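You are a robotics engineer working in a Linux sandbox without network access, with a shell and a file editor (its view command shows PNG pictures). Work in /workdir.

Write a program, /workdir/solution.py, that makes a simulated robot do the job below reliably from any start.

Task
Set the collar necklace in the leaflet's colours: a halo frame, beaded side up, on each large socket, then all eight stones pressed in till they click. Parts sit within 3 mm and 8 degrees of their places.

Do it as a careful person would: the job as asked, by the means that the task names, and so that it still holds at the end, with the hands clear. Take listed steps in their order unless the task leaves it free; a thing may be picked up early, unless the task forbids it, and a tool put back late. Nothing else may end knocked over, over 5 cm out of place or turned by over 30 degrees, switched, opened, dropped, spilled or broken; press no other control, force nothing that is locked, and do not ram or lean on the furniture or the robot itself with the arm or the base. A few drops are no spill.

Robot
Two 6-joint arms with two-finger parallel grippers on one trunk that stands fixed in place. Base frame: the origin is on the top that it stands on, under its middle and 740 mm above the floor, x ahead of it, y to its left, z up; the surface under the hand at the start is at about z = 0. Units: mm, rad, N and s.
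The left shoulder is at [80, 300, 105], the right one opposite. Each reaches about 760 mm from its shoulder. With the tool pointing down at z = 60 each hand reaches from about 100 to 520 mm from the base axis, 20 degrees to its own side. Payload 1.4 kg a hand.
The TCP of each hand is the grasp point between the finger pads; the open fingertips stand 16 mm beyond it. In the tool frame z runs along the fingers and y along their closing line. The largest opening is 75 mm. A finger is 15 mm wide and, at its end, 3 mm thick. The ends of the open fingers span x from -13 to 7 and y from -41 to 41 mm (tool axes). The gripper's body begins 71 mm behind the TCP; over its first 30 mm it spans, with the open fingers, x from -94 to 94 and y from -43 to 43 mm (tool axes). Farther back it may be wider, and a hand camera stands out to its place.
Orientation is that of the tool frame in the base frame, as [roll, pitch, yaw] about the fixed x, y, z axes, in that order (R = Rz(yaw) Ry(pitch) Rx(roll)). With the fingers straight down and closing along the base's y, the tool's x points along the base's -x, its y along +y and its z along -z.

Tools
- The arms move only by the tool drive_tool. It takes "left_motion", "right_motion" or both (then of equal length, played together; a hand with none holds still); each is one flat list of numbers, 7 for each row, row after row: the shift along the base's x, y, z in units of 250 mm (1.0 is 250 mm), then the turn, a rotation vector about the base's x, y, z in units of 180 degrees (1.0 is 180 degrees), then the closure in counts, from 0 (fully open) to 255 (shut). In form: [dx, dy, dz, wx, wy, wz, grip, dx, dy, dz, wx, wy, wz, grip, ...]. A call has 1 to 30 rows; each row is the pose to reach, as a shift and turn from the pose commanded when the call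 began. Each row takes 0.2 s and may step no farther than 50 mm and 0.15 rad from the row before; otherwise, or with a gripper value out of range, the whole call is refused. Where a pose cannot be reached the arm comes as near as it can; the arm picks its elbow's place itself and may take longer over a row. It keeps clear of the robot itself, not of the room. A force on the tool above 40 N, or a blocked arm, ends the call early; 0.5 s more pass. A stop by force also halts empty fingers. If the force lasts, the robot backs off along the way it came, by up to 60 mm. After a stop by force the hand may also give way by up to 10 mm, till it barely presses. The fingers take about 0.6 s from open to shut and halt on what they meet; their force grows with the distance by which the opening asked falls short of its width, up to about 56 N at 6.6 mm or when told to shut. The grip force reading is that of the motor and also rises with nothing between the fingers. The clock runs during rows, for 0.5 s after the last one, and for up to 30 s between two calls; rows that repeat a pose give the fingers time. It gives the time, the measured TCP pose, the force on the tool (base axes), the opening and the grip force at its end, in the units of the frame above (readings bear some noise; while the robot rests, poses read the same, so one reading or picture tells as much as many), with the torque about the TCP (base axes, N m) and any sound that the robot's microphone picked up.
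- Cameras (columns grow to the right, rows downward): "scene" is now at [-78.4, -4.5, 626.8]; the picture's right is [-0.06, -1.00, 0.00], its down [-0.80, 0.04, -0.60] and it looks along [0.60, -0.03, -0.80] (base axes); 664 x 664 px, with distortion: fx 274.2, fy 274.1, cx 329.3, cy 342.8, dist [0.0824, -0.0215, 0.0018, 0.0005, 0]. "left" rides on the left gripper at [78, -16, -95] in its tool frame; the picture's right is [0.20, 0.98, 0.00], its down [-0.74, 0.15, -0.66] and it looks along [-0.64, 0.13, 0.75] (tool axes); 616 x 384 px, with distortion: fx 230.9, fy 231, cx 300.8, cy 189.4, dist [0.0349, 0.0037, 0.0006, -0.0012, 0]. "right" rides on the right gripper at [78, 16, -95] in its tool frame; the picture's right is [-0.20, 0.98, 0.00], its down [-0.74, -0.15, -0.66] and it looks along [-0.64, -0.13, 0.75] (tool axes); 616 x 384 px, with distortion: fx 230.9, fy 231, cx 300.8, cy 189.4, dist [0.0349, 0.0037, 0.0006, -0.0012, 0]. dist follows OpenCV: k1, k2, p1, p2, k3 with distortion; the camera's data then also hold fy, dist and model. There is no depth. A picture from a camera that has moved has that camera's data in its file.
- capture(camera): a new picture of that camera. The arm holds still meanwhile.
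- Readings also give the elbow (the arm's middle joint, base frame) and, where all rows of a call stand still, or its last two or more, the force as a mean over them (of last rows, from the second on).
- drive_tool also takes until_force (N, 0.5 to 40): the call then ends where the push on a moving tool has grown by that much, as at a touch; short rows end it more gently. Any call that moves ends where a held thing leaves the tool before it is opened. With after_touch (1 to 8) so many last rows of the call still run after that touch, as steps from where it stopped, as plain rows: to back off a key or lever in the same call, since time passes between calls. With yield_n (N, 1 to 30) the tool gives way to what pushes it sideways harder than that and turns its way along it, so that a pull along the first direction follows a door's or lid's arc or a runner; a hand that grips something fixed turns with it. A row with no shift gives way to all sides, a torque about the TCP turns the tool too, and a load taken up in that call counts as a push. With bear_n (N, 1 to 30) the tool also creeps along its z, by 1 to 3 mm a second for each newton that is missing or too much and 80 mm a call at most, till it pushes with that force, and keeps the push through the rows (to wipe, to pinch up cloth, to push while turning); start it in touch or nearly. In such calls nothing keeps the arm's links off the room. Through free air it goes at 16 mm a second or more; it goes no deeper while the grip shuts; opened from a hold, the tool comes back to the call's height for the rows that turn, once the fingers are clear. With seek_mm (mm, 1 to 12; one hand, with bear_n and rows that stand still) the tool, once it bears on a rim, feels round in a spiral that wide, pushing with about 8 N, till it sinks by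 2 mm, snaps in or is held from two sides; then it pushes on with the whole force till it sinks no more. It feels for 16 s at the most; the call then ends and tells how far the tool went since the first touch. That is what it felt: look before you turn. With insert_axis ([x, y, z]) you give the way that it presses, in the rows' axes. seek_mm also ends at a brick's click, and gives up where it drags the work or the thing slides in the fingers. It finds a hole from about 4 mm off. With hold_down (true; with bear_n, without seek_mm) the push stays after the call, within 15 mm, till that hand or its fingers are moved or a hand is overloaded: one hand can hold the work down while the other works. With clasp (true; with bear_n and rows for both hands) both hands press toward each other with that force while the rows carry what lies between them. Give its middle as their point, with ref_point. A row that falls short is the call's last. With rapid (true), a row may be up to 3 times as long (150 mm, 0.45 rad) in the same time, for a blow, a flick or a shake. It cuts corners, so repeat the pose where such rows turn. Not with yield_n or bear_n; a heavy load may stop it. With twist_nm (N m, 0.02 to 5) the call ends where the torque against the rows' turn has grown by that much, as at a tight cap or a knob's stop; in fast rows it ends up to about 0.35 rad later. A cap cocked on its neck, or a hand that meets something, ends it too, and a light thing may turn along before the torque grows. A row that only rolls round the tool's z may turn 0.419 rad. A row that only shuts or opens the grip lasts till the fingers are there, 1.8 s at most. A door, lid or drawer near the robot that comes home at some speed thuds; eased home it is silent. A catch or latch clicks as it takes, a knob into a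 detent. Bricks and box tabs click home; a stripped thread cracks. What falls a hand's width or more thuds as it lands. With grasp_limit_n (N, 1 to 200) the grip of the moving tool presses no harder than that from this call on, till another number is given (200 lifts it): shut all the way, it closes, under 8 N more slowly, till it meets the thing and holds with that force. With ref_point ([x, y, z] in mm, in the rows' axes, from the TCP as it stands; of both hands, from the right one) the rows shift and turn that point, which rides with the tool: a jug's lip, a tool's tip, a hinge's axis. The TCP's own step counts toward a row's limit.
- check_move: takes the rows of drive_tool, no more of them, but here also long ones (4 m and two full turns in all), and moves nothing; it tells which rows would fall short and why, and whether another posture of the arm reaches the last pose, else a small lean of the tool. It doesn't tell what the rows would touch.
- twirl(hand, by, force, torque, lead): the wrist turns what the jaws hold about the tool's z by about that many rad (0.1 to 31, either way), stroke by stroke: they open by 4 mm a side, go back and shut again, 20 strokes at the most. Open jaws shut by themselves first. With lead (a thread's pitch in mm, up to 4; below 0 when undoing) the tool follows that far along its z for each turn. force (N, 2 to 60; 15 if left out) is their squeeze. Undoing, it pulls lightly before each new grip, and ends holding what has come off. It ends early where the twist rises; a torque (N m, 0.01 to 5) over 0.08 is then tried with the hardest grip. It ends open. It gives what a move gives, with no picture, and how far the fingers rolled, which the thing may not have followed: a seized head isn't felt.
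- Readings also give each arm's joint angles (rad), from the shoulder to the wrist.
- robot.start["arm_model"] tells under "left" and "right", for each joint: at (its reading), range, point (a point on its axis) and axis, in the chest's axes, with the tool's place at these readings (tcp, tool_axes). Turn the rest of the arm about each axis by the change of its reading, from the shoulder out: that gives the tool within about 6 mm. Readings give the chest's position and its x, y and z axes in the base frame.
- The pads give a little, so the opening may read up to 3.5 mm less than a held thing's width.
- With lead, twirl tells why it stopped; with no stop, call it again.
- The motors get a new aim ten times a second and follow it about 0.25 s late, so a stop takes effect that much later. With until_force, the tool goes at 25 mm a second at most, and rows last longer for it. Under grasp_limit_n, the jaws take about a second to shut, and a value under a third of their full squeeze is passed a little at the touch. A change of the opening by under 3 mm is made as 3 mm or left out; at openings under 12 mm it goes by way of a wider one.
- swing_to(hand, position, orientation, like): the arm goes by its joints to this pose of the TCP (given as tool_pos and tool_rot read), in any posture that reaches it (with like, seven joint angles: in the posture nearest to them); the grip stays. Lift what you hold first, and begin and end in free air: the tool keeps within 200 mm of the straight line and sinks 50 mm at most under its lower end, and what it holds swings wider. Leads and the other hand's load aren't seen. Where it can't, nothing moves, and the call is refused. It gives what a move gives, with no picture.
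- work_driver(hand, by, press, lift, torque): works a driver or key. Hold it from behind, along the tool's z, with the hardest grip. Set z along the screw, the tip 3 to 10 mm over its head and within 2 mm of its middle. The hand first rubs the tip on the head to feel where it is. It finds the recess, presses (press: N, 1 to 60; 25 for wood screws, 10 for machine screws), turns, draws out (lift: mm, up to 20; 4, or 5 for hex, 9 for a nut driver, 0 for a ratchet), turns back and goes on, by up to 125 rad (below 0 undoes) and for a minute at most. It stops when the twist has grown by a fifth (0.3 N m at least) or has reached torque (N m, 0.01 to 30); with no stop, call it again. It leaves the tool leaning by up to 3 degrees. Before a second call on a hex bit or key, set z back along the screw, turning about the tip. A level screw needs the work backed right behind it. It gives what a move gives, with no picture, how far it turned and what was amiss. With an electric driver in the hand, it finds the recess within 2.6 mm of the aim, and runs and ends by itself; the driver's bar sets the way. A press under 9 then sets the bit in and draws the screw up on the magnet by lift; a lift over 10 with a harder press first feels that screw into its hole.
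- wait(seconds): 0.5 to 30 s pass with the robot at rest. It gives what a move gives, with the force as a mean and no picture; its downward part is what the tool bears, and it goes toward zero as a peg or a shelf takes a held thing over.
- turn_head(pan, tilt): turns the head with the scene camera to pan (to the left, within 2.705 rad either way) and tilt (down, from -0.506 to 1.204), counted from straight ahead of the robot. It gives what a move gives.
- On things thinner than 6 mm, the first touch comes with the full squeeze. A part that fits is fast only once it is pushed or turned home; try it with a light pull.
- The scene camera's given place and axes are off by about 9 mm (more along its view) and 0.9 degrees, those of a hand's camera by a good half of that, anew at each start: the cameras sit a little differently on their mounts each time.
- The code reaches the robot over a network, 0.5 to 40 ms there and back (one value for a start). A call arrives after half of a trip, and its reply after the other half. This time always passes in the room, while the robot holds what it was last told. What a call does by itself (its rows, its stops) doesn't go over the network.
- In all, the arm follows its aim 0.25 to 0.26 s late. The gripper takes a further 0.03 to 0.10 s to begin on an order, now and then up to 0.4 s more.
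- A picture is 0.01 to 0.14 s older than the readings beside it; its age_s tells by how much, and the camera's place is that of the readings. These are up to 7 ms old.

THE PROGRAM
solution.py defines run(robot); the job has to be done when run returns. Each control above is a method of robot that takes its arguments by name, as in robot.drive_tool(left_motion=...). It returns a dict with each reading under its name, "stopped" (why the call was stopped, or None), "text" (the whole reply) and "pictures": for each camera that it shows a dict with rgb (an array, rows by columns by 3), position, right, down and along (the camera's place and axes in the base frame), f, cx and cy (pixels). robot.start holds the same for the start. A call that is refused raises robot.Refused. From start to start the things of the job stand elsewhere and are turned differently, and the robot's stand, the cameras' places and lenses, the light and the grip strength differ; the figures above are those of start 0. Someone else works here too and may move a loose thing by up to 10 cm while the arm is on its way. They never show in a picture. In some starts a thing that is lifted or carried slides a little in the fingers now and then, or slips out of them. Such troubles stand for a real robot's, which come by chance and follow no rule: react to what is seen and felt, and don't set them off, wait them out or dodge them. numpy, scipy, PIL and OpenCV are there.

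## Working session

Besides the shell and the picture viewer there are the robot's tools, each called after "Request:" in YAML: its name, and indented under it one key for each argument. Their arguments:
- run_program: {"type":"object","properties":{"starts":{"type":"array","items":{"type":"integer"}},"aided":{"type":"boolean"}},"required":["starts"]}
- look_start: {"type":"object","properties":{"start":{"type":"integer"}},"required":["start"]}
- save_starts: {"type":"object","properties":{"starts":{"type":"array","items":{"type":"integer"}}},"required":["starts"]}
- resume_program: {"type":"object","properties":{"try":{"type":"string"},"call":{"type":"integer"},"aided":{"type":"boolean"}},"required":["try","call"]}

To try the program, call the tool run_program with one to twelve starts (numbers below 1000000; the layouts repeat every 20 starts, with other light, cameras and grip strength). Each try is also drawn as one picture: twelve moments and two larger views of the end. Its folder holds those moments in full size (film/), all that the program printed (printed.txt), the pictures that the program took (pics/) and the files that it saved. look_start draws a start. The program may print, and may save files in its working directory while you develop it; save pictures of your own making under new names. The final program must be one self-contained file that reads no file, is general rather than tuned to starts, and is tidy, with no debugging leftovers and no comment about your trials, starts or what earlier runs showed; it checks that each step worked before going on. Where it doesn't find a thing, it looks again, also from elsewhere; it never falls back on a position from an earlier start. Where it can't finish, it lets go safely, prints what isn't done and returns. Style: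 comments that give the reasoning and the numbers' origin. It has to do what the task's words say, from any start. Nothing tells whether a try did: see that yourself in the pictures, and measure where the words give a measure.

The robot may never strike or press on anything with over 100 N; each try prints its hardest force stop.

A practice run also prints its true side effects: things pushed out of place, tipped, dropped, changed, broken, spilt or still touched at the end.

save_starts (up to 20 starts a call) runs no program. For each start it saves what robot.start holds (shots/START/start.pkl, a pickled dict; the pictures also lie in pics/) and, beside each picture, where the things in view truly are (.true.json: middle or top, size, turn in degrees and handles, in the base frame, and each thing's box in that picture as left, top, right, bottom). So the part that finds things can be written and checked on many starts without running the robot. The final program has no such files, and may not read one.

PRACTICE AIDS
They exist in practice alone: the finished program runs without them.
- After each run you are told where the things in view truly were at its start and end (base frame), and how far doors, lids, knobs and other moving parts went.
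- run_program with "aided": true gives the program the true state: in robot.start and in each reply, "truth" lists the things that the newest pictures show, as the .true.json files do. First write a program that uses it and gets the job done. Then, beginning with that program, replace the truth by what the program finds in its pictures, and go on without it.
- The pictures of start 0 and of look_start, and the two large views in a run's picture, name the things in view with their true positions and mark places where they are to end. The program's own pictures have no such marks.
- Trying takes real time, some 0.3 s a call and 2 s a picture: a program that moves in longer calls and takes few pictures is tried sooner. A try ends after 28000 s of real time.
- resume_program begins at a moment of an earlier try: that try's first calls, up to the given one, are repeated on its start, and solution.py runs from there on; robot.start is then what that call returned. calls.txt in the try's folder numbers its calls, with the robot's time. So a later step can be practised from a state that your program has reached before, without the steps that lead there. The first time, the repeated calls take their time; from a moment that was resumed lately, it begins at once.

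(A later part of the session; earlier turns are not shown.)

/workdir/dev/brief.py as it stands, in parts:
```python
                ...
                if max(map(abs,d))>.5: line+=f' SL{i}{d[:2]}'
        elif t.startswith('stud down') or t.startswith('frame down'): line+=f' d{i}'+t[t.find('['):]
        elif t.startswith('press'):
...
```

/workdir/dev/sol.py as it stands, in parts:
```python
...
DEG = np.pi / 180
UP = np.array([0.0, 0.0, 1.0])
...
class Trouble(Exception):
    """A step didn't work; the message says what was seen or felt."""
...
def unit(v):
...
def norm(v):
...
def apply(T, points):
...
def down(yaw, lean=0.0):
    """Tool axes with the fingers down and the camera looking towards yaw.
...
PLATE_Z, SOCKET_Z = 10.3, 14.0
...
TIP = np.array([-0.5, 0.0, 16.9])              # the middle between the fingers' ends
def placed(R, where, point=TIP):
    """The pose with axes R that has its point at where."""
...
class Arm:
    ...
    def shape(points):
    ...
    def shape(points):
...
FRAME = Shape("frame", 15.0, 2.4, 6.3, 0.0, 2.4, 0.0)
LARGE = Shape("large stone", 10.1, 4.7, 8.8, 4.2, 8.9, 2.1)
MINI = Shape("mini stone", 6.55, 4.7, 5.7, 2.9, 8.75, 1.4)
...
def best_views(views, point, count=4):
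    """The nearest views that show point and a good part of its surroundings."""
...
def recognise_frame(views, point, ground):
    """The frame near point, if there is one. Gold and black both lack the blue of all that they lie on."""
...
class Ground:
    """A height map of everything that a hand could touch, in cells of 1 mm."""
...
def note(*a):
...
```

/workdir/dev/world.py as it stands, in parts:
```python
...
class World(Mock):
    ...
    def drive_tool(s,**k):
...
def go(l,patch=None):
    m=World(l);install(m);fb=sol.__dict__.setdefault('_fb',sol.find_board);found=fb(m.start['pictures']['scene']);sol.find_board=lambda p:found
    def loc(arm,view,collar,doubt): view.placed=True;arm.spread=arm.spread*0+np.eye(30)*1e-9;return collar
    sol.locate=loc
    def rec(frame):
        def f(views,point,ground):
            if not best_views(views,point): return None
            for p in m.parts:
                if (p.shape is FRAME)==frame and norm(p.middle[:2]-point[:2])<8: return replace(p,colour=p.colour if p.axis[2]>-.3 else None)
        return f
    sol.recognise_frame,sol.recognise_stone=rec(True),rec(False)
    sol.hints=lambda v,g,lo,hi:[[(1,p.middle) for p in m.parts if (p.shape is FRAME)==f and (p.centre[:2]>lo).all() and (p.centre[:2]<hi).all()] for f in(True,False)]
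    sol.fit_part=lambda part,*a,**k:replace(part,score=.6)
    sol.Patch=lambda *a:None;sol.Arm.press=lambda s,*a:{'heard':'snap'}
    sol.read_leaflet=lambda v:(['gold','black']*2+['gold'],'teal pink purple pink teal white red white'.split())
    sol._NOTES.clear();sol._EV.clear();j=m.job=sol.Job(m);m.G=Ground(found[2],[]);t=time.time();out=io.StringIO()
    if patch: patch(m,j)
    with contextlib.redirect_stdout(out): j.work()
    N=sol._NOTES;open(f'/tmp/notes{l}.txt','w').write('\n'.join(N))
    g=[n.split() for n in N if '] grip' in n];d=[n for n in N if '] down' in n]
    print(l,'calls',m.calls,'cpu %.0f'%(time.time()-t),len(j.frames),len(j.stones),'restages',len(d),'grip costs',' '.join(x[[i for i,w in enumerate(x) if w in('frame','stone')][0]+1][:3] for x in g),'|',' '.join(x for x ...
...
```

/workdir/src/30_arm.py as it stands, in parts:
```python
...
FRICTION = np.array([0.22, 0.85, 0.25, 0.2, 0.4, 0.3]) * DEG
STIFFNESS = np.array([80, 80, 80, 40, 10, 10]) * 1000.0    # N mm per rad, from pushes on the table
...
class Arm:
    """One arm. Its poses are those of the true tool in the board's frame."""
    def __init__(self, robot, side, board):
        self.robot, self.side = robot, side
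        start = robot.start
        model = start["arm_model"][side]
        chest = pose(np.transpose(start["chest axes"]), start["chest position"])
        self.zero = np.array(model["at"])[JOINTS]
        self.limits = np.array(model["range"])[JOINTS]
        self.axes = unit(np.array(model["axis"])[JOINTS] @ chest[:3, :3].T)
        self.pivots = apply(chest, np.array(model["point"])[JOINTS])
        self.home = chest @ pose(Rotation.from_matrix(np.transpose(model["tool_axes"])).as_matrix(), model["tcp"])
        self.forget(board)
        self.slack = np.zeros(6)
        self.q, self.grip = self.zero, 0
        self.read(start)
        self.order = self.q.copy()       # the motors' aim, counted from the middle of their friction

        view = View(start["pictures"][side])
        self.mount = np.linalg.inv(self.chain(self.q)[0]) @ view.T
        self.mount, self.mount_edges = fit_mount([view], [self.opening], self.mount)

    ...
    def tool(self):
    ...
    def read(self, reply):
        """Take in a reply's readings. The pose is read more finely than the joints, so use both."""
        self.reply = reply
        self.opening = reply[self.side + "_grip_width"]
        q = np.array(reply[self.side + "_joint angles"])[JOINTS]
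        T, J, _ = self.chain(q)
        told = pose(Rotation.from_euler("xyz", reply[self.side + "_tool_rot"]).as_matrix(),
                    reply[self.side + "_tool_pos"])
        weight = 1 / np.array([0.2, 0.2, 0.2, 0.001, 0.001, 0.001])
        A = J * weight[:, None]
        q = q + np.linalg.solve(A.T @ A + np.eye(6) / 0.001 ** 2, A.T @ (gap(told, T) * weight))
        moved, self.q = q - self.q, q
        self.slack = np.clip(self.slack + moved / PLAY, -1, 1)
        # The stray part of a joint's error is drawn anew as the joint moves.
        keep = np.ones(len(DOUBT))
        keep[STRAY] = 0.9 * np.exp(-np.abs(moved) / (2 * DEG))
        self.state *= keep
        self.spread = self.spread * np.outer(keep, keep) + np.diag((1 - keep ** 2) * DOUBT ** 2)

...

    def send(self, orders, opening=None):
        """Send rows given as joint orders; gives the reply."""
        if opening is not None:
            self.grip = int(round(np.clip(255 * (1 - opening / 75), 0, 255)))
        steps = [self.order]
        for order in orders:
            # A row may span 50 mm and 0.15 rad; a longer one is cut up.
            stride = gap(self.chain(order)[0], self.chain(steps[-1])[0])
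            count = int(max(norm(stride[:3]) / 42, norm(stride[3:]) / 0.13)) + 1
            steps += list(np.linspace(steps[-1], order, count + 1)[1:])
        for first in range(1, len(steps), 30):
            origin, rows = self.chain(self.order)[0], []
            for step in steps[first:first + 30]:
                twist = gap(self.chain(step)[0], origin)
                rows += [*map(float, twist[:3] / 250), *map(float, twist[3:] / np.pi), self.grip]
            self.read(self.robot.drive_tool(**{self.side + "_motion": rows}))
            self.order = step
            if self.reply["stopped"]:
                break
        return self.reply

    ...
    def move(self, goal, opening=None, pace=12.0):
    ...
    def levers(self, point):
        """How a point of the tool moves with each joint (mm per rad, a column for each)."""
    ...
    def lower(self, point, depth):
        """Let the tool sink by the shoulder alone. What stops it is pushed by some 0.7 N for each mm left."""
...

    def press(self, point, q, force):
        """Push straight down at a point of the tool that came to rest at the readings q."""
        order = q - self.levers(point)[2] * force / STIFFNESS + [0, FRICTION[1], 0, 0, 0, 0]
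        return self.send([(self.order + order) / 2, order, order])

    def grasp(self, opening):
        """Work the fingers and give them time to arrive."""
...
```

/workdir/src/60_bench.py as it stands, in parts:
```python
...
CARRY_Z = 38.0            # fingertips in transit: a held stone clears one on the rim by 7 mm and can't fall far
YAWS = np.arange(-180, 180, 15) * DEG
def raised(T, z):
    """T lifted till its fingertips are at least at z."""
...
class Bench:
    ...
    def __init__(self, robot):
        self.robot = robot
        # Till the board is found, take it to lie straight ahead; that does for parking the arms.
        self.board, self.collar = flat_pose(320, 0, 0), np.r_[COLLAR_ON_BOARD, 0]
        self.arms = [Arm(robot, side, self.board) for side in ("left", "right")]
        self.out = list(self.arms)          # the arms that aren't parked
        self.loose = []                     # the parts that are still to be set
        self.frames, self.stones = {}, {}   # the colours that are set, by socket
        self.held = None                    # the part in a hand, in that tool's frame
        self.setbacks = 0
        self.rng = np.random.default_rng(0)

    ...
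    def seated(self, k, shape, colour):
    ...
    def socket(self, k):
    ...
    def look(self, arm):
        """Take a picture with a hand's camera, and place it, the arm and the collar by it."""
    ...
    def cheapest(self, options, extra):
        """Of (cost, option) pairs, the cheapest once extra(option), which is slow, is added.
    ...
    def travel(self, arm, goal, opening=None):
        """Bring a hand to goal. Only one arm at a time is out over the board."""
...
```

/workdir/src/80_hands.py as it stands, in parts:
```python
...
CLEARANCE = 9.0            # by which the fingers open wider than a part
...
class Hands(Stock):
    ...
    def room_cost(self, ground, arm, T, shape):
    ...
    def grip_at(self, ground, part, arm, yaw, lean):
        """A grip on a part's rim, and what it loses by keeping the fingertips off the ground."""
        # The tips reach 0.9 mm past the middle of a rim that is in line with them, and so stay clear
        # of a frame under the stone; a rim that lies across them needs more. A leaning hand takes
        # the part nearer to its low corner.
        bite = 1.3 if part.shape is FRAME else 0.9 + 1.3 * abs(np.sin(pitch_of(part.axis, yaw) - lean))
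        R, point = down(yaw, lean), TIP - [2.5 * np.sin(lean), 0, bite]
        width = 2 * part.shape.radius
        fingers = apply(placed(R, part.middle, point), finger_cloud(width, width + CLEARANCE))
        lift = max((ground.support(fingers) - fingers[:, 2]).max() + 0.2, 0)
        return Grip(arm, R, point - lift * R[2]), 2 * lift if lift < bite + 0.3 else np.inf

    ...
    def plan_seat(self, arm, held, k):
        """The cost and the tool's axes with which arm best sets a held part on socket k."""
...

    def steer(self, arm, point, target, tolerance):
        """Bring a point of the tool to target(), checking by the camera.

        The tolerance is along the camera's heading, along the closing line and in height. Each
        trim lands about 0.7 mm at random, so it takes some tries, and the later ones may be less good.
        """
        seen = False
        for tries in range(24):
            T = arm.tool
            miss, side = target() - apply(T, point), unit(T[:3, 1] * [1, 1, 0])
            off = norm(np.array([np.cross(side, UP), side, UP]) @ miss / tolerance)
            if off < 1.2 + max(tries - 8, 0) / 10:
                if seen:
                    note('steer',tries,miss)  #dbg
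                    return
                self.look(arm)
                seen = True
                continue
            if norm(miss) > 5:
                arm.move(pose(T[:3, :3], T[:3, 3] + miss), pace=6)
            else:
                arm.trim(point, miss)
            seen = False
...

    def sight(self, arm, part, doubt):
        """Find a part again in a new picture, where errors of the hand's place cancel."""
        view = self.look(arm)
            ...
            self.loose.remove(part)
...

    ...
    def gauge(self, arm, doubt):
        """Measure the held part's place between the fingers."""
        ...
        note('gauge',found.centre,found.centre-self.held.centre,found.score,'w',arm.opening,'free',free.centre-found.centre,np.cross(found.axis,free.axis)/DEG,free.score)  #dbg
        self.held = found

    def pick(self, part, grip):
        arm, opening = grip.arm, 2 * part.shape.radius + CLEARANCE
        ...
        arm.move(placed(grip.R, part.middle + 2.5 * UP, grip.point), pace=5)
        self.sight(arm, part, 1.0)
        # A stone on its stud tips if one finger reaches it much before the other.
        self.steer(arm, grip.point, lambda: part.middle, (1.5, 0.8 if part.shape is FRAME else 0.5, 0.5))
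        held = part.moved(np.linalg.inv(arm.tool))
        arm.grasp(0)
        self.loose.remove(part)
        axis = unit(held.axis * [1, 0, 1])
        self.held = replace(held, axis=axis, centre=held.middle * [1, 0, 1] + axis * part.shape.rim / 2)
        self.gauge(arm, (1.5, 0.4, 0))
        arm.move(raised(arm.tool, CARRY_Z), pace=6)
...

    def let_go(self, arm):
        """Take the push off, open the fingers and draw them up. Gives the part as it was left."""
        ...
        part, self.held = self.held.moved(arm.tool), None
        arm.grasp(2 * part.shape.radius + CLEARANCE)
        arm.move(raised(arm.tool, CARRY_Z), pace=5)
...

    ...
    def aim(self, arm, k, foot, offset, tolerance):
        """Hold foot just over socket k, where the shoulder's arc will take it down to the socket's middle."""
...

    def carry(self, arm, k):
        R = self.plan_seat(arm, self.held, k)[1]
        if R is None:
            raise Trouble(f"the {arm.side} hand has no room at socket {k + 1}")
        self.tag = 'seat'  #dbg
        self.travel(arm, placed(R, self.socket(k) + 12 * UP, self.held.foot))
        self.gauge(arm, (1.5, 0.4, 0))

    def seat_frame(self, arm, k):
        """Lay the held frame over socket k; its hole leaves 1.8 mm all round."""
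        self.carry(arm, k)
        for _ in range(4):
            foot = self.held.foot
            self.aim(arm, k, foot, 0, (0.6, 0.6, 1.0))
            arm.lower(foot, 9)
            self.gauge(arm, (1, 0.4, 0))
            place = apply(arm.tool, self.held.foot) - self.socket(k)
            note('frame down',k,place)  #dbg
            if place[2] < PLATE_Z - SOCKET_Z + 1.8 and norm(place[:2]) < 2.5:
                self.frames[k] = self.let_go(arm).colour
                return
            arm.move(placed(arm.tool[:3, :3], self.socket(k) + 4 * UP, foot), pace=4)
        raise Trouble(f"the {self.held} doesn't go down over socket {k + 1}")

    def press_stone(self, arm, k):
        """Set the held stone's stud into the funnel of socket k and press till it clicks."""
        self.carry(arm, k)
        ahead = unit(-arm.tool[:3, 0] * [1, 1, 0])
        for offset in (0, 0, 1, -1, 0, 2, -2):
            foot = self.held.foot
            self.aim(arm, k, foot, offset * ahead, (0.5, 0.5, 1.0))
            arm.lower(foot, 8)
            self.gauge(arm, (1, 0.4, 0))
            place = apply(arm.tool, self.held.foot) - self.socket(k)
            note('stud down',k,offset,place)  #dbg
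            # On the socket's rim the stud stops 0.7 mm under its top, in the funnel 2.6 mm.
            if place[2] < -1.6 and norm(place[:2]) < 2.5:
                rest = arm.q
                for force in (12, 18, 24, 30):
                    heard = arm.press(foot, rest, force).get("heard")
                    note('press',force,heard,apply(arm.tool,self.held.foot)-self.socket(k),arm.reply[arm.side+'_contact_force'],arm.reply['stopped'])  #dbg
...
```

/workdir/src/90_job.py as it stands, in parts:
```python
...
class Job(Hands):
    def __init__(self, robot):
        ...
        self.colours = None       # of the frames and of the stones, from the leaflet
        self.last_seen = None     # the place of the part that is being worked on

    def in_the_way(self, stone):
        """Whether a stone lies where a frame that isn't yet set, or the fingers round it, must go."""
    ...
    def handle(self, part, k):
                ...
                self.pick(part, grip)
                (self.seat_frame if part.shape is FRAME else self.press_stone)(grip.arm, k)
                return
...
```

View /tmp/a.png

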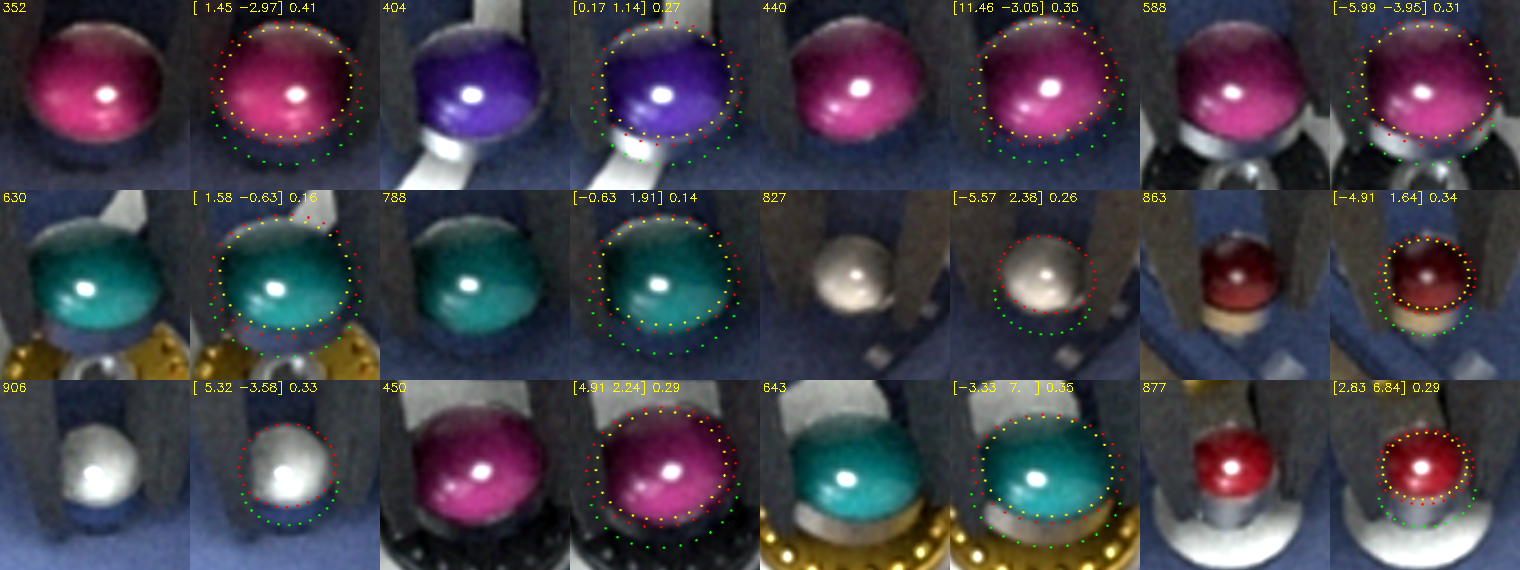

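```bash
cd /workdir; python3 - <<'E'
p='src/30_arm.py';s=open(p).read()
s=s.replace("def send(self, orders, opening=None):","def send(self, orders, opening=None, **options):")
s=s.replace('''self.robot.drive_tool(**{self.side + "_motion": rows})''','''self.robot.drive_tool(**{self.side + "_motion": rows}, **options)''')
s=s.replace('''        self.q, self.grip = self.zero, 0
''','''        self.q, self.grip, self.clicks = self.zero, 0, 0
''')
s=s.replace('''        self.opening = reply[self.side + "_grip_width"]
''','''        self.opening = reply[self.side + "_grip_width"]
        self.clicks += any(word in str(reply.get("heard")) for word in ("snap", "click"))
''')
a=s.index("    def press(");
s=s[:a]+'''    def press(self, point, forces):
        """Push straight down at a point of the tool, harder by steps, till something clicks; then ease off."""
        rest, give, clicks = self.q, -self.levers(point)[2] / STIFFNESS, self.clicks
        for force in forces:
            order = rest + force * give + [0, FRICTION[1], 0, 0, 0, 0]
            stopped = self.send([(self.order + order) / 2, order, order])["stopped"]
            note('press',force,self.reply.get('heard'),apply(self.tool,point),self.reply[self.side+'_contact_force'],stopped)  #dbg
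            if stopped or self.clicks > clicks:
                break
        self.send([(self.order + self.q) / 2, self.q, self.q])

    def open(self, opening):
        self.send([self.order] * 4, opening)

    def close(self):
        """Shut the fingers slowly till they touch, so as not to knock the part askew, and then hard."""
        self.send([self.order] * 8, 0, grasp_limit_n=6)
        note('soft',self.opening)  #dbg
        self.send([self.order] * 4, 0, grasp_limit_n=200)
'''
open(p,'w').write(s)

p='src/80_hands.py';s=open(p).read()
s=s.replace('''        # The tips reach 0.9 mm past''','''        # The tips reach 0.5 mm past''').replace("else 0.9 + 1.3 * abs","else 0.5 + 1.7 * abs")
s=s.replace('''def steer(self, arm, point, target, tolerance):
        """Bring a point of the tool to target(), checking by the camera.
''','''def steer(self, arm, point, target, tolerance, look=None):
        """Bring a point of the tool to target(), and check by the camera (by look, if given).
''').replace('''                self.look(arm)
                seen = True''','''                (look or self.look)(arm)
                seen = True''')
s=s.replace("def sight(self, arm, part, doubt):","def sight(self, arm, part, doubt=1.0):")
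s=s.replace("        self.sight(arm, part, 1.0)\n","        self.sight(arm, part)\n")
s=s.replace('''(1.5, 0.8 if part.shape is FRAME else 0.5, 0.5))''','''(1.5, 0.8 if part.shape is FRAME else 0.45, 0.5),
                   lambda arm: self.sight(arm, part))''')
s=s.replace("        arm.grasp(0)\n","        arm.close()\n").replace("arm.grasp(2 *","arm.open(2 *")
s=s.replace('''        self.held = found

''','''        self.held = found

''')
a=s.index("    def carry(");
s=s[:a]+'''    def carry(self, arm, k):
        """Take the held part over socket k, after a look at what is there."""
        R = self.plan_seat(arm, self.held, k)[1]
        if R is None:
            raise Trouble(f"the {arm.side} hand has no room at socket {k + 1}")
        self.tag = 'seat'  #dbg
        if self.held.shape is LARGE:
            # With the hand a little past it, the camera sees the frame clear of the stone.
            past = placed(R, self.socket(k) + 14 * UP - 22 * unit(R[:, 0] * [1, 1, 0]), self.held.foot)
            self.travel(arm, past if np.isfinite(self.room_cost(self.ground(), arm, past, LARGE))
                        else placed(R, self.socket(k) + 35 * UP, self.held.foot))
            self.check_frames([self.look(arm)], [k])
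        self.travel(arm, placed(R, self.socket(k) + 12 * UP, self.held.foot))
        self.gauge(arm, (1.5, 0.3, 0))

    def check_frames(self, views, sockets):
        """Make sure that the frames on these sockets still lie there, as far as the views show them."""
        ground = Ground(self.collar, [])
        for k in sockets:
            place = self.seated(k, FRAME, None).centre
            frame = recognise_frame(views, place, ground)
            if best_views(views, place) and not (frame and norm((frame.centre - place)[:2]) < 3.5):
                self.last_seen = place
                raise Trouble(f"the {self.frames.pop(k)} frame doesn't lie on socket {k + 1}")

    def seat_frame(self, arm, k):
        """Lay the held frame over socket k; its hole leaves 1.8 mm all round."""
        self.carry(arm, k)
        for _ in range(4):
            foot = self.held.foot
            self.aim(arm, k, foot, 0, (0.6, 0.6, 1.0))
            arm.lower(foot, 9)
            self.gauge(arm, (1, 0.3, 0))
            place = apply(arm.tool, self.held.foot) - self.socket(k)
            note('frame down',k,place)  #dbg
            if place[2] < PLATE_Z - SOCKET_Z + 1.8 and norm(place[:2]) < 2.5:
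                self.frames[k] = self.let_go(arm).colour
                self.check_frames([self.look(arm)], [k])
                return
            arm.move(placed(arm.tool[:3, :3], self.socket(k) + 4 * UP, foot), pace=4)
        raise Trouble(f"the {self.held} doesn't go down over socket {k + 1}")

    def seat_stone(self, arm, k):
        """Set the held stone's stud into the funnel of socket k and press till it clicks."""
        self.carry(arm, k)
        ahead, clicks = unit(-arm.tool[:3, 0] * [1, 1, 0]), arm.clicks
        for offset in (0, 0, 1, -1, 0, 2, -2):
            foot = self.held.foot
            self.aim(arm, k, foot, offset * ahead, (0.5, 0.5, 1.0))
            arm.lower(foot, 8)
            self.gauge(arm, (1, 0.3, 0))
            place = apply(arm.tool, self.held.foot) - self.socket(k)
            note('stud down',k,offset,place)  #dbg
            # On the socket's rim the stud stops 0.7 mm under its top, in the funnel 2.6 mm.
            if arm.clicks > clicks or place[2] < -1.6 and norm(place[:2]) < 2.5:
                break
            arm.move(placed(arm.tool[:3, :3], self.socket(k) + 4 * UP, foot), pace=4)
        else:
            raise Trouble(f"the {self.held} doesn't find socket {k + 1}")
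        if arm.clicks == clicks:
            arm.press(foot, (12, 18, 24) if not TOP else (6,))
        stone = self.let_go(arm)
        if arm.clicks > clicks:
            self.stones[k] = stone.colour
        else:
            # Held a little askew or too deep, a stone doesn't go home; let go, it can right itself.
            stone = replace(stone, centre=self.socket(k) + (stone.shape.foot - 2.8) * UP, axis=UP)
            self.loose.append(stone)
            self.press_home(stone, k)

    def press_home(self, stone, k):
        """Press on the dome of a stone that stands in socket k with the shut fingertips."""
        ground, crown = self.ground(without=stone), stone.centre + stone.shape.dome * UP
        self.tag = 'top'  #dbg
        options = [(abs(lean) / 8 + 0.6 * (arm not in self.out), (arm, placed(down(yaw, lean * DEG), crown)))
                   for arm in self.arms for yaw in YAWS for lean in (0, -10, 10)]
        chosen = self.cheapest(options, lambda o: self.room_cost(ground, *o, MINI))[1]
        if chosen is None:
            raise Trouble(f"no hand reaches socket {k + 1}")
        arm, T = chosen
        self.travel(arm, raised(T, crown[2] + 8), 2 * stone.shape.radius + CLEARANCE)
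        self.sight(arm, stone)
        if norm((stone.centre - self.socket(k))[:2]) > 2.5:
            raise Trouble(f"the {stone} doesn't stand in socket {k + 1}")
        arm.open(0)
        clicks = arm.clicks
        self.aim(arm, k, TIP, (crown[2] - SOCKET_Z + 1) * UP, (1.0, 0.7, 1.0))
        arm.lower(TIP, 7)
        note('top down',apply(arm.tool,TIP)-crown)  #dbg
        arm.press(TIP, (12, 18, 24, 30))
        arm.move(raised(arm.tool, CARRY_Z), pace=5)
        if arm.clicks == clicks:
            raise Trouble(f"the {stone} doesn't click into socket {k + 1}")
        self.loose.remove(stone)
        self.stones[k] = stone.colour


TOP = True  #dbg
'''
s=s.replace("(1.5, 0.4, 0)","(1.5, 0.3, 0)")
open(p,'w').write(s)
p='src/90_job.py';s=open(p).read()
s=s.replace("self.press_stone","self.seat_stone").replace("        self.last_seen = None     # the place of the part that is being worked on\n","")
open(p,'w').write(s)
p='src/60_bench.py';s=open(p).read()
s=s.replace("        self.setbacks = 0\n","        self.last_seen = None               # the place of the part that is being worked on\n        self.setbacks = 0\n")
open(p,'w').write(s)
p='dev/world.py';s=open(p).read()
s=s.replace("sol.Arm.press=lambda s,*a:{'heard':'snap'}","sol.Arm.press=lambda s,*a:setattr(s,'clicks',s.clicks+1)")
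open(p,'w').write(s)
p='dev/brief.py';s=open(p).read()
s=s.replace("or t.startswith('frame down')","or t.startswith('frame down') or t.startswith('top down')").replace("f' d{i}'","f' {t[0]}{i}'")
open(p,'w').write(s)
E
python3 dev/build.py dev; timeout 500 python3 dev/world.py 17 19 > /tmp/o0 & timeout 500 python3 dev/world.py 16 18 > /tmp/o1; wait; cat /tmp/o0 /tmp/o1 | cut -c1-520
```

```text
17 calls 2866 cpu 414 5 7 restages 4 grip costs 0.4 0.4 1.2 0.6 1.2 0.9 0.8 1.1 0.7 1.2 0.6 0.9 0.3 0.6 0.4 0.6 | 
19 calls 527 cpu 65 5 8 restages 2 grip costs 0.8 0.4 0.5 0.7 0.6 0.5 0.8 2.3 0.2 0.1 0.2 0.4 1.0 1.1 0.8 | 
16 calls 585 cpu 73 5 8 restages 4 grip costs 27. 27. 1.0 1.0 0.5 0.4 0.5 1.3 0.7 0.3 0.3 0.5 0.9 9.0 0.3 8.3 0.1 | 
18 calls 334 cpu 57 5 1 restages 1 grip costs 1.2 0.1 0.5 0.6 0.6 0.5 0.3 inf inf inf inf inf inf inf inf inf | Setback: no hand can get at the pink large stone. Setback: no hand can get at the pink large stone. Setback: no hand can get at the pink large stone. Setback: no hand can get at the pink large stone. Setback: no hand can get at the pink large stone. Setback: no hand can get at the pink large stone. Setback: no hand can get at the pink large stone. Setback: no hand can get at the pink large stone. Setback:
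```

```bash
cd /workdir; grep -E 'stock|cand|inspect' /tmp/notes17.txt | head -14 | cut -c1-400
```

```text
[0] candidate teal large stone [  70.  -200.    17.3] 0.00 0.60 2
[0] candidate pink large stone [ 2.  80.  17.3] 0.00 0.60 3
[0] candidate purple large stone [143.   38.   21.3] 0.00 0.60 2
[0] candidate pink large stone [-136.36    1.03   17.27] 9.00 0.60 4
[0] candidate teal large stone [-70.  -28.   19.3] 0.00 0.60 4
[0] candidate white mini stone [-48.64  19.04  17.45] 29.00 0.60 4
[0] candidate red mini stone [-153.99 -103.74    7.29] 35.00 0.60 1
[0] candidate white mini stone [ 24.  -47.   16.8] 0.00 0.60 4
[0] inspect white mini stone [-48.64  19.04  17.45] -> ('white mini stone', array([-48.64,  19.04,  17.45]), 29, 0.6)
[0] inspect white mini stone [ 24.  -47.   16.8] -> ('white mini stone', array([ 24. , -47. ,  16.8]), 0, 0.6)
[0] inspect red mini stone [-153.99 -103.74    7.29] -> None
[0] stock gold frame[ 20. 135.  17.]0 black frame[ 20. 191.  17.]0 gold frame[-36. 191.  17.]0 black frame[  20. -135.   17.]0 gold frame[  20. -191.   17.]0 teal large stone[  70. -200.   17.]0 pink large stone[ 2. 80. 17.]0 purple large stone[143.  38.  21.]0 pink large stone[-136.    1.   17.]9 teal large stone[-70. -28.  19.]0 white mini stone[-49.  19.  17.]29 white mini stone[ 24. -47.  17.]
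[0] candidate teal large stone [  70.  -200.    17.3] 0.00 0.60 3
[0] candidate pink large stone [ 2.  80.  17.3] 0.00 0.60 4
```

Request:
run_program:
  starts: [18,16,10,4]
  aided: true

```text
start 18: the program ran to its end; ended at 1960 s after 1195 calls; force stops 5, the hardest at 43 N; side effects: none; picture: runs/016_start18/film.png
truly, at the start (base frame, mm): gold halo frame middle [387.0, 83.0, 17.0], turned -90.0 degrees; black halo frame middle [387.0, 139.0, 17.0], turned -90.0 degrees; gold halo frame middle [387.0, -243.0, 17.0], turned -90.0 degrees; black halo frame middle [387.0, -187.0, 17.0], turned -90.0 degrees; gold halo frame middle [331.0, 139.0, 17.0], turned -90.0 degrees; teal snap stone middle [428.0, -98.0, 16.0], turned -177.0 degrees; pink snap stone middle [473.0, -125.0, 15.0], turned -71.0 degrees; purple snap stone middle [392.0, -1.0, 15.0], turned 125.0 degrees; pink snap stone middle [216.0, 157.0, 9.0], turned 88.0 degrees; teal snap stone middle [307.0, -18.0, 17.0], turned 168.0 degrees; white mini snap middle [318.0, 230.0, 6.0], turned -168.0 degrees; red mini snap middle [162.0, -237.0, 6.0], turned 30.0 degrees; necklace project board middle [367.0, -52.0, 9.0], turned -90.0 degrees; collar necklace middle [363.0, -52.0, 11.0], turned -90.0 degrees; necklace leaflet middle [637.0, -52.0, 133.0], turned -90.0 degrees
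truly, at the end (base frame, mm): gold halo frame middle [322.0, -14.0, 12.0], turned -62.0 degrees; black halo frame middle [387.0, 139.0, 17.0], turned -90.0 degrees; gold halo frame middle [347.0, -119.0, 12.0], turned 164.0 degrees; black halo frame middle [387.0, -187.0, 17.0], turned -90.0 degrees; gold halo frame middle [348.0, 15.0, 12.0], turned -53.0 degrees; teal snap stone middle [348.0, 15.0, 17.0], turned 122.0 degrees; pink snap stone middle [322.0, -14.0, 17.0], turned 113.0 degrees; purple snap stone middle [393.0, 2.0, 15.0], turned 125.0 degrees; pink snap stone middle [214.0, 157.0, 9.0], turned 84.0 degrees; teal snap stone middle [347.0, -119.0, 17.0], turned -131.0 degrees; white mini snap middle [296.0, -148.0, 15.0], turned -180.0 degrees; red mini snap middle [162.0, -237.0, 6.0], turned 30.0 degrees; white mini snap middle [356.0, -217.0, 15.0], turned 179.0 degrees; collar necklace middle [362.0, -52.0, 11.0], turned -90.0 degrees; necklace project board middle [367.0, -52.0, 9.0], turned -90.0 degrees
Setback: the right hand was stopped: stopped in row 5 (right hand): the force on the tool passed its limit at 41 N (the readings are from after the stop); the commanded pose is now the measured one.
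Setback: the left hand stays 2.2 mm off its aim.
Setback: the overturned mini stone isn't where it was.
Setback: the left hand was stopped: stopped in row 4 (left hand): the force on the tool passed its limit at 41 N (the readings are from after the stop); the commanded pose is now the measured one.
Setback: the teal large stone isn't where it was.
Setback: the teal large stone isn't where it was.
Setback: the right hand was stopped: stopped in row 5 (right hand): the force on the tool passed its limit at 43 N (the readings are from after the stop); the commanded pose is now the measured one.
Setback: the right hand was stopped: stopped in row 7 (right hand): the force on the tool passed its limit at 41 N (the readings are from after the stop); the commanded pose is now the measured one.
Setback: the overturned mini stone isn't where it was.
{0: 'gold', 1: 'gold', 4: 'gold'} {0: 'teal', 1: 'pink', 4: 'teal'}
calls 1195 real s 984 cpu 190

start 16: the program ran to its end; ended at 1176 s after 579 calls; force stops 4, the hardest at 44 N; side effects: none; picture: runs/016_start16/film.png
truly, at the start (base frame, mm): gold halo frame middle [387.0, -17.0, 17.0], turned -90.0 degrees; black halo frame middle [387.0, 39.0, 17.0], turned -90.0 degrees; gold halo frame middle [387.0, -343.0, 17.0], turned -90.0 degrees; black halo frame middle [387.0, -287.0, 17.0], turned -90.0 degrees; gold halo frame middle [331.0, 39.0, 17.0], turned -90.0 degrees; teal snap stone middle [476.0, -286.0, 15.0], turned -8.0 degrees; pink snap stone middle [444.0, -22.0, 15.0], turned -151.0 degrees; purple snap stone middle [427.0, -236.0, 15.0], turned -18.0 degrees; pink snap stone middle [274.0, -37.0, 15.0], turned 178.0 degrees; teal snap stone middle [211.0, -244.0,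 7.0], turned -71.0 degrees; white mini snap middle [260.0, -117.0, 14.0], turned -112.0 degrees; red mini snap middle [305.0, -31.0, 14.0], turned -115.0 degrees; white mini snap middle [495.0, -117.0, 14.0], turned -63.0 degrees; necklace project board middle [367.0, -152.0, 9.0], turned -90.0 degrees; collar necklace middle [363.0, -152.0, 11.0], turned -90.0 degrees; necklace leaflet middle [637.0, -152.0, 133.0], turned -90.0 degrees
truly, at the end (base frame, mm): gold halo frame middle [386.0, -18.0, 17.0], turned -66.0 degrees; black halo frame middle [387.0, 38.0, 17.0], turned -90.0 degrees; gold halo frame middle [387.0, -344.0, 17.0], turned -90.0 degrees; black halo frame middle [387.0, -288.0, 17.0], turned -90.0 degrees; gold halo frame middle [331.0, 38.0, 17.0], turned -90.0 degrees; teal snap stone middle [476.0, -287.0, 15.0], turned -8.0 degrees; pink snap stone middle [444.0, -23.0, 15.0], turned -151.0 degrees; purple snap stone middle [432.0, -225.0, 15.0], turned -1.0 degrees; pink snap stone middle [274.0, -38.0, 15.0], turned 178.0 degrees; teal snap stone middle [211.0, -244.0, 7.0], turned -71.0 degrees; white mini snap middle [307.0, -247.0, 15.0], turned -62.0 degrees; red mini snap middle [391.0, -161.0, 14.0], turned 65.0 degrees; white mini snap middle [495.0, -118.0, 14.0], turned -63.0 degrees; collar necklace middle [363.0, -153.0, 11.0], turned -90.0 degrees; necklace project board middle [367.0, -153.0, 9.0], turned -90.0 degrees; necklace leaflet middle [637.0, -152.0, 133.0], turned -90.0 degrees
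Setback: the right hand was stopped: stopped in row 4 (right hand): the force on the tool passed its limit at 43 N (the readings are from after the stop); the commanded pose is now the measured one.
Setback: the right hand was stopped: stopped in row 4 (right hand): the force on the tool passed its limit at 43 N (the readings are from after the stop); the commanded pose is now the measured one.
Setback: the right hand was stopped: stopped in row 5 (right hand): the force on the tool passed its limit at 41 N (the readings are from after the stop); the commanded pose is now the measured one.
Setback: the overturned mini stone isn't where it was.
Setback: the left hand was stopped: stopped in row 7 (left hand): the arm was blocked (hand on something outside); the commanded pose is now the measured one.
Setback: the right hand stays 7.6 mm off its aim.
Setback: the overturned mini stone isn't where it was.
Setback: the left hand was stopped: stopped in row 8 (left hand): the arm was blocked (hand on something outside); the commanded pose is now the measured one.
Setback: the left hand was stopped: stopped in row 8 (left hand): the arm was blocked (hand on something outside); the commanded pose is now the measured one.
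{} {}
calls 579 real s 587 cpu 131

start 10: the program ran to its end; ended at 1581 s after 1120 calls; force stops 0; side effects: none; picture: runs/016_start10/film.png
truly, at the start (base frame, mm): gold halo frame middle [337.0, 33.0, 17.0], turned -90.0 degrees; black halo frame middle [337.0, 89.0, 17.0], turned -90.0 degrees; gold halo frame middle [337.0, -293.0, 17.0], turned -90.0 degrees; black halo frame middle [337.0, -237.0, 17.0], turned -90.0 degrees; gold halo frame middle [281.0, 89.0, 17.0], turned -90.0 degrees; teal snap stone middle [444.0, -59.0, 15.0], turned 40.0 degrees; pink snap stone middle [325.0, -102.0, 15.0], turned -31.0 degrees; purple snap stone middle [400.0, -58.0, 15.0], turned 57.0 degrees; pink snap stone middle [174.0, -109.0, 19.0], turned 69.0 degrees; teal snap stone middle [257.0, -31.0, 15.0], turned -136.0 degrees; white mini snap middle [182.0, 135.0, 13.0], turned -87.0 degrees; red mini snap middle [258.0, -319.0, 14.0], turned 78.0 degrees; white mini snap middle [289.0, -156.0, 14.0], turned -150.0 degrees; necklace project board middle [317.0, -102.0, 9.0], turned -90.0 degrees; collar necklace middle [313.0, -102.0, 11.0], turned -90.0 degrees; necklace leaflet middle [587.0, -102.0, 133.0], turned -90.0 degrees
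truly, at the end (base frame, mm): gold halo frame middle [264.0, -107.0, 12.0], turned -4.0 degrees; black halo frame middle [273.0, -68.0, 12.0], turned -36.0 degrees; gold halo frame middle [298.0, -173.0, 12.0], turned -71.0 degrees; black halo frame middle [273.0, -144.0, 12.0], turned -75.0 degrees; gold halo frame middle [299.0, -40.0, 12.0], turned -105.0 degrees; teal snap stone middle [298.0, -174.0, 17.0], turned -81.0 degrees; pink snap stone middle [273.0, -69.0, 17.0], turned -47.0 degrees; purple snap stone middle [264.0, -106.0, 17.0], turned 49.0 degrees; pink snap stone middle [273.0, -144.0, 17.0], turned 90.0 degrees; teal snap stone middle [298.0, -39.0, 17.0], turned -106.0 degrees; white mini snap middle [235.0, -68.0, 16.0], turned -55.0 degrees; red mini snap middle [229.0, -106.0, 16.0], turned 92.0 degrees; white mini snap middle [235.0, -145.0, 16.0], turned 48.0 degrees; collar necklace middle [312.0, -107.0, 11.0], turned -90.0 degrees; necklace project board middle [317.0, -102.0, 9.0], turned -90.0 degrees; necklace leaflet middle [587.0, -102.0, 133.0], turned -90.0 degrees
Setback: the black frame doesn't go down over socket 2.
Setback: the purple large stone isn't where it was.
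Setback: the overturned large stone isn't where it was.
{0: 'gold', 1: 'black', 2: 'gold', 3: 'black', 4: 'gold'} {0: 'teal', 1: 'pink', 2: 'purple', 3: 'pink', 4: 'teal', 5: 'white', 6: 'red', 7: 'white'}
calls 1120 real s 789 cpu 143

start 4: the program ran to its end; ended at 1132 s after 870 calls; force stops 0; side effects: none; picture: runs/016_start4/film.png
truly, at the start (base frame, mm): gold halo frame middle [337.0, 33.0, 17.0], turned -90.0 degrees; black halo frame middle [337.0, 89.0, 17.0], turned -90.0 degrees; gold halo frame middle [337.0, -293.0, 17.0], turned -90.0 degrees; black halo frame middle [337.0, -237.0, 17.0], turned -90.0 degrees; gold halo frame middle [281.0, 89.0, 17.0], turned -90.0 degrees; teal snap stone middle [339.0, -172.0, 15.0], turned -166.0 degrees; pink snap stone middle [322.0, -32.0, 15.0], turned 76.0 degrees; purple snap stone middle [415.0, -295.0, 15.0], turned -45.0 degrees; pink snap stone middle [219.0, -132.0, 15.0], turned -125.0 degrees; teal snap stone middle [179.0, 154.0, 9.0], turned 71.0 degrees; white mini snap middle [212.0, -67.0, 14.0], turned -103.0 degrees; red mini snap middle [203.0, -210.0, 14.0], turned -33.0 degrees; white mini snap middle [428.0, 1.0, 14.0], turned -26.0 degrees; necklace project board middle [317.0, -102.0, 9.0], turned -90.0 degrees; collar necklace middle [313.0, -102.0, 11.0], turned -90.0 degrees; necklace leaflet middle [587.0, -102.0, 133.0], turned -90.0 degrees
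truly, at the end (base frame, mm): gold halo frame middle [264.0, -102.0, 12.0], turned -30.0 degrees; black halo frame middle [273.0, -65.0, 12.0], turned -34.0 degrees; gold halo frame middle [297.0, -170.0, 12.0], turned -152.0 degrees; black halo frame middle [272.0, -140.0, 12.0], turned -107.0 degrees; gold halo frame middle [299.0, -35.0, 12.0], turned -105.0 degrees; teal snap stone middle [297.0, -169.0, 17.0], turned 95.0 degrees; pink snap stone middle [273.0, -64.0, 17.0], turned 45.0 degrees; purple snap stone middle [264.0, -102.0, 17.0], turned -90.0 degrees; pink snap stone middle [272.0, -140.0, 17.0], turned -126.0 degrees; teal snap stone middle [299.0, -35.0, 17.0], turned -134.0 degrees; white mini snap middle [235.0, -140.0, 16.0], turned -88.0 degrees; red mini snap middle [229.0, -101.0, 16.0], turned -32.0 degrees; white mini snap middle [236.0, -63.0, 16.0], turned 64.0 degrees; collar necklace middle [313.0, -103.0, 11.0], turned -91.0 degrees; necklace project board middle [317.0, -102.0, 9.0], turned -90.0 degrees; necklace leaflet middle [587.0, -102.0, 133.0], turned -90.0 degrees
{0: 'gold', 1: 'black', 2: 'gold', 3: 'black', 4: 'gold'} {0: 'teal', 1: 'pink', 2: 'purple', 3: 'pink', 4: 'teal', 5: 'white', 6: 'red', 7: 'white'}
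calls 870 real s 623 cpu 107
```

```bash
cd /workdir && ls && wc -l src/*.py dev/*.py && ls runs | tail -20
```

```text
dev
pics
runs
shots
solution.py
src
start0
   177 src/10_base.py
   151 src/20_model.py
   287 src/30_arm.py
   138 src/40_locate.py
   355 src/45_parts.py
    47 src/47_leaflet.py
    77 src/50_ground.py
   185 src/60_bench.py
   127 src/70_stock.py
   285 src/80_hands.py
   112 src/90_job.py
    23 dev/brief.py
    10 dev/build.py
    29 dev/err1.py
    33 dev/err2.py
    52 dev/exp1.py
    72 dev/exp2.py
    35 dev/exp3.py
    31 dev/exp4.py
    16 dev/exp5.py
    43 dev/exp_head.py
    21 dev/fing.py
    27 dev/fing2.py
    18 dev/fing3.py
    15 dev/fing4.py
    53 dev/fing5.py
     4 dev/fol.py
    32 dev/kin0.py
    14 dev/kp.py
    35 dev/lib0.py
    42 dev/mock.py
    36 dev/model1.py
    76 dev/model2.py
    14 dev/mont.py
    11 dev/moved.py
    23 dev/old.py
    14 dev/pic.py
  1968 dev/sol.py
    64 dev/sv.py
    27 dev/tail.py
    65 dev/world.py
  4844 total
010_start130
010_start135
010_start136
010_start137
010_start139
011_start130
011_start135
011_start136
011_start137
011_start139
012_start13
012_start7
013_start5
013_start7
014_start7
015_start7
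016_start10
016_start16
016_start18
016_start4
```

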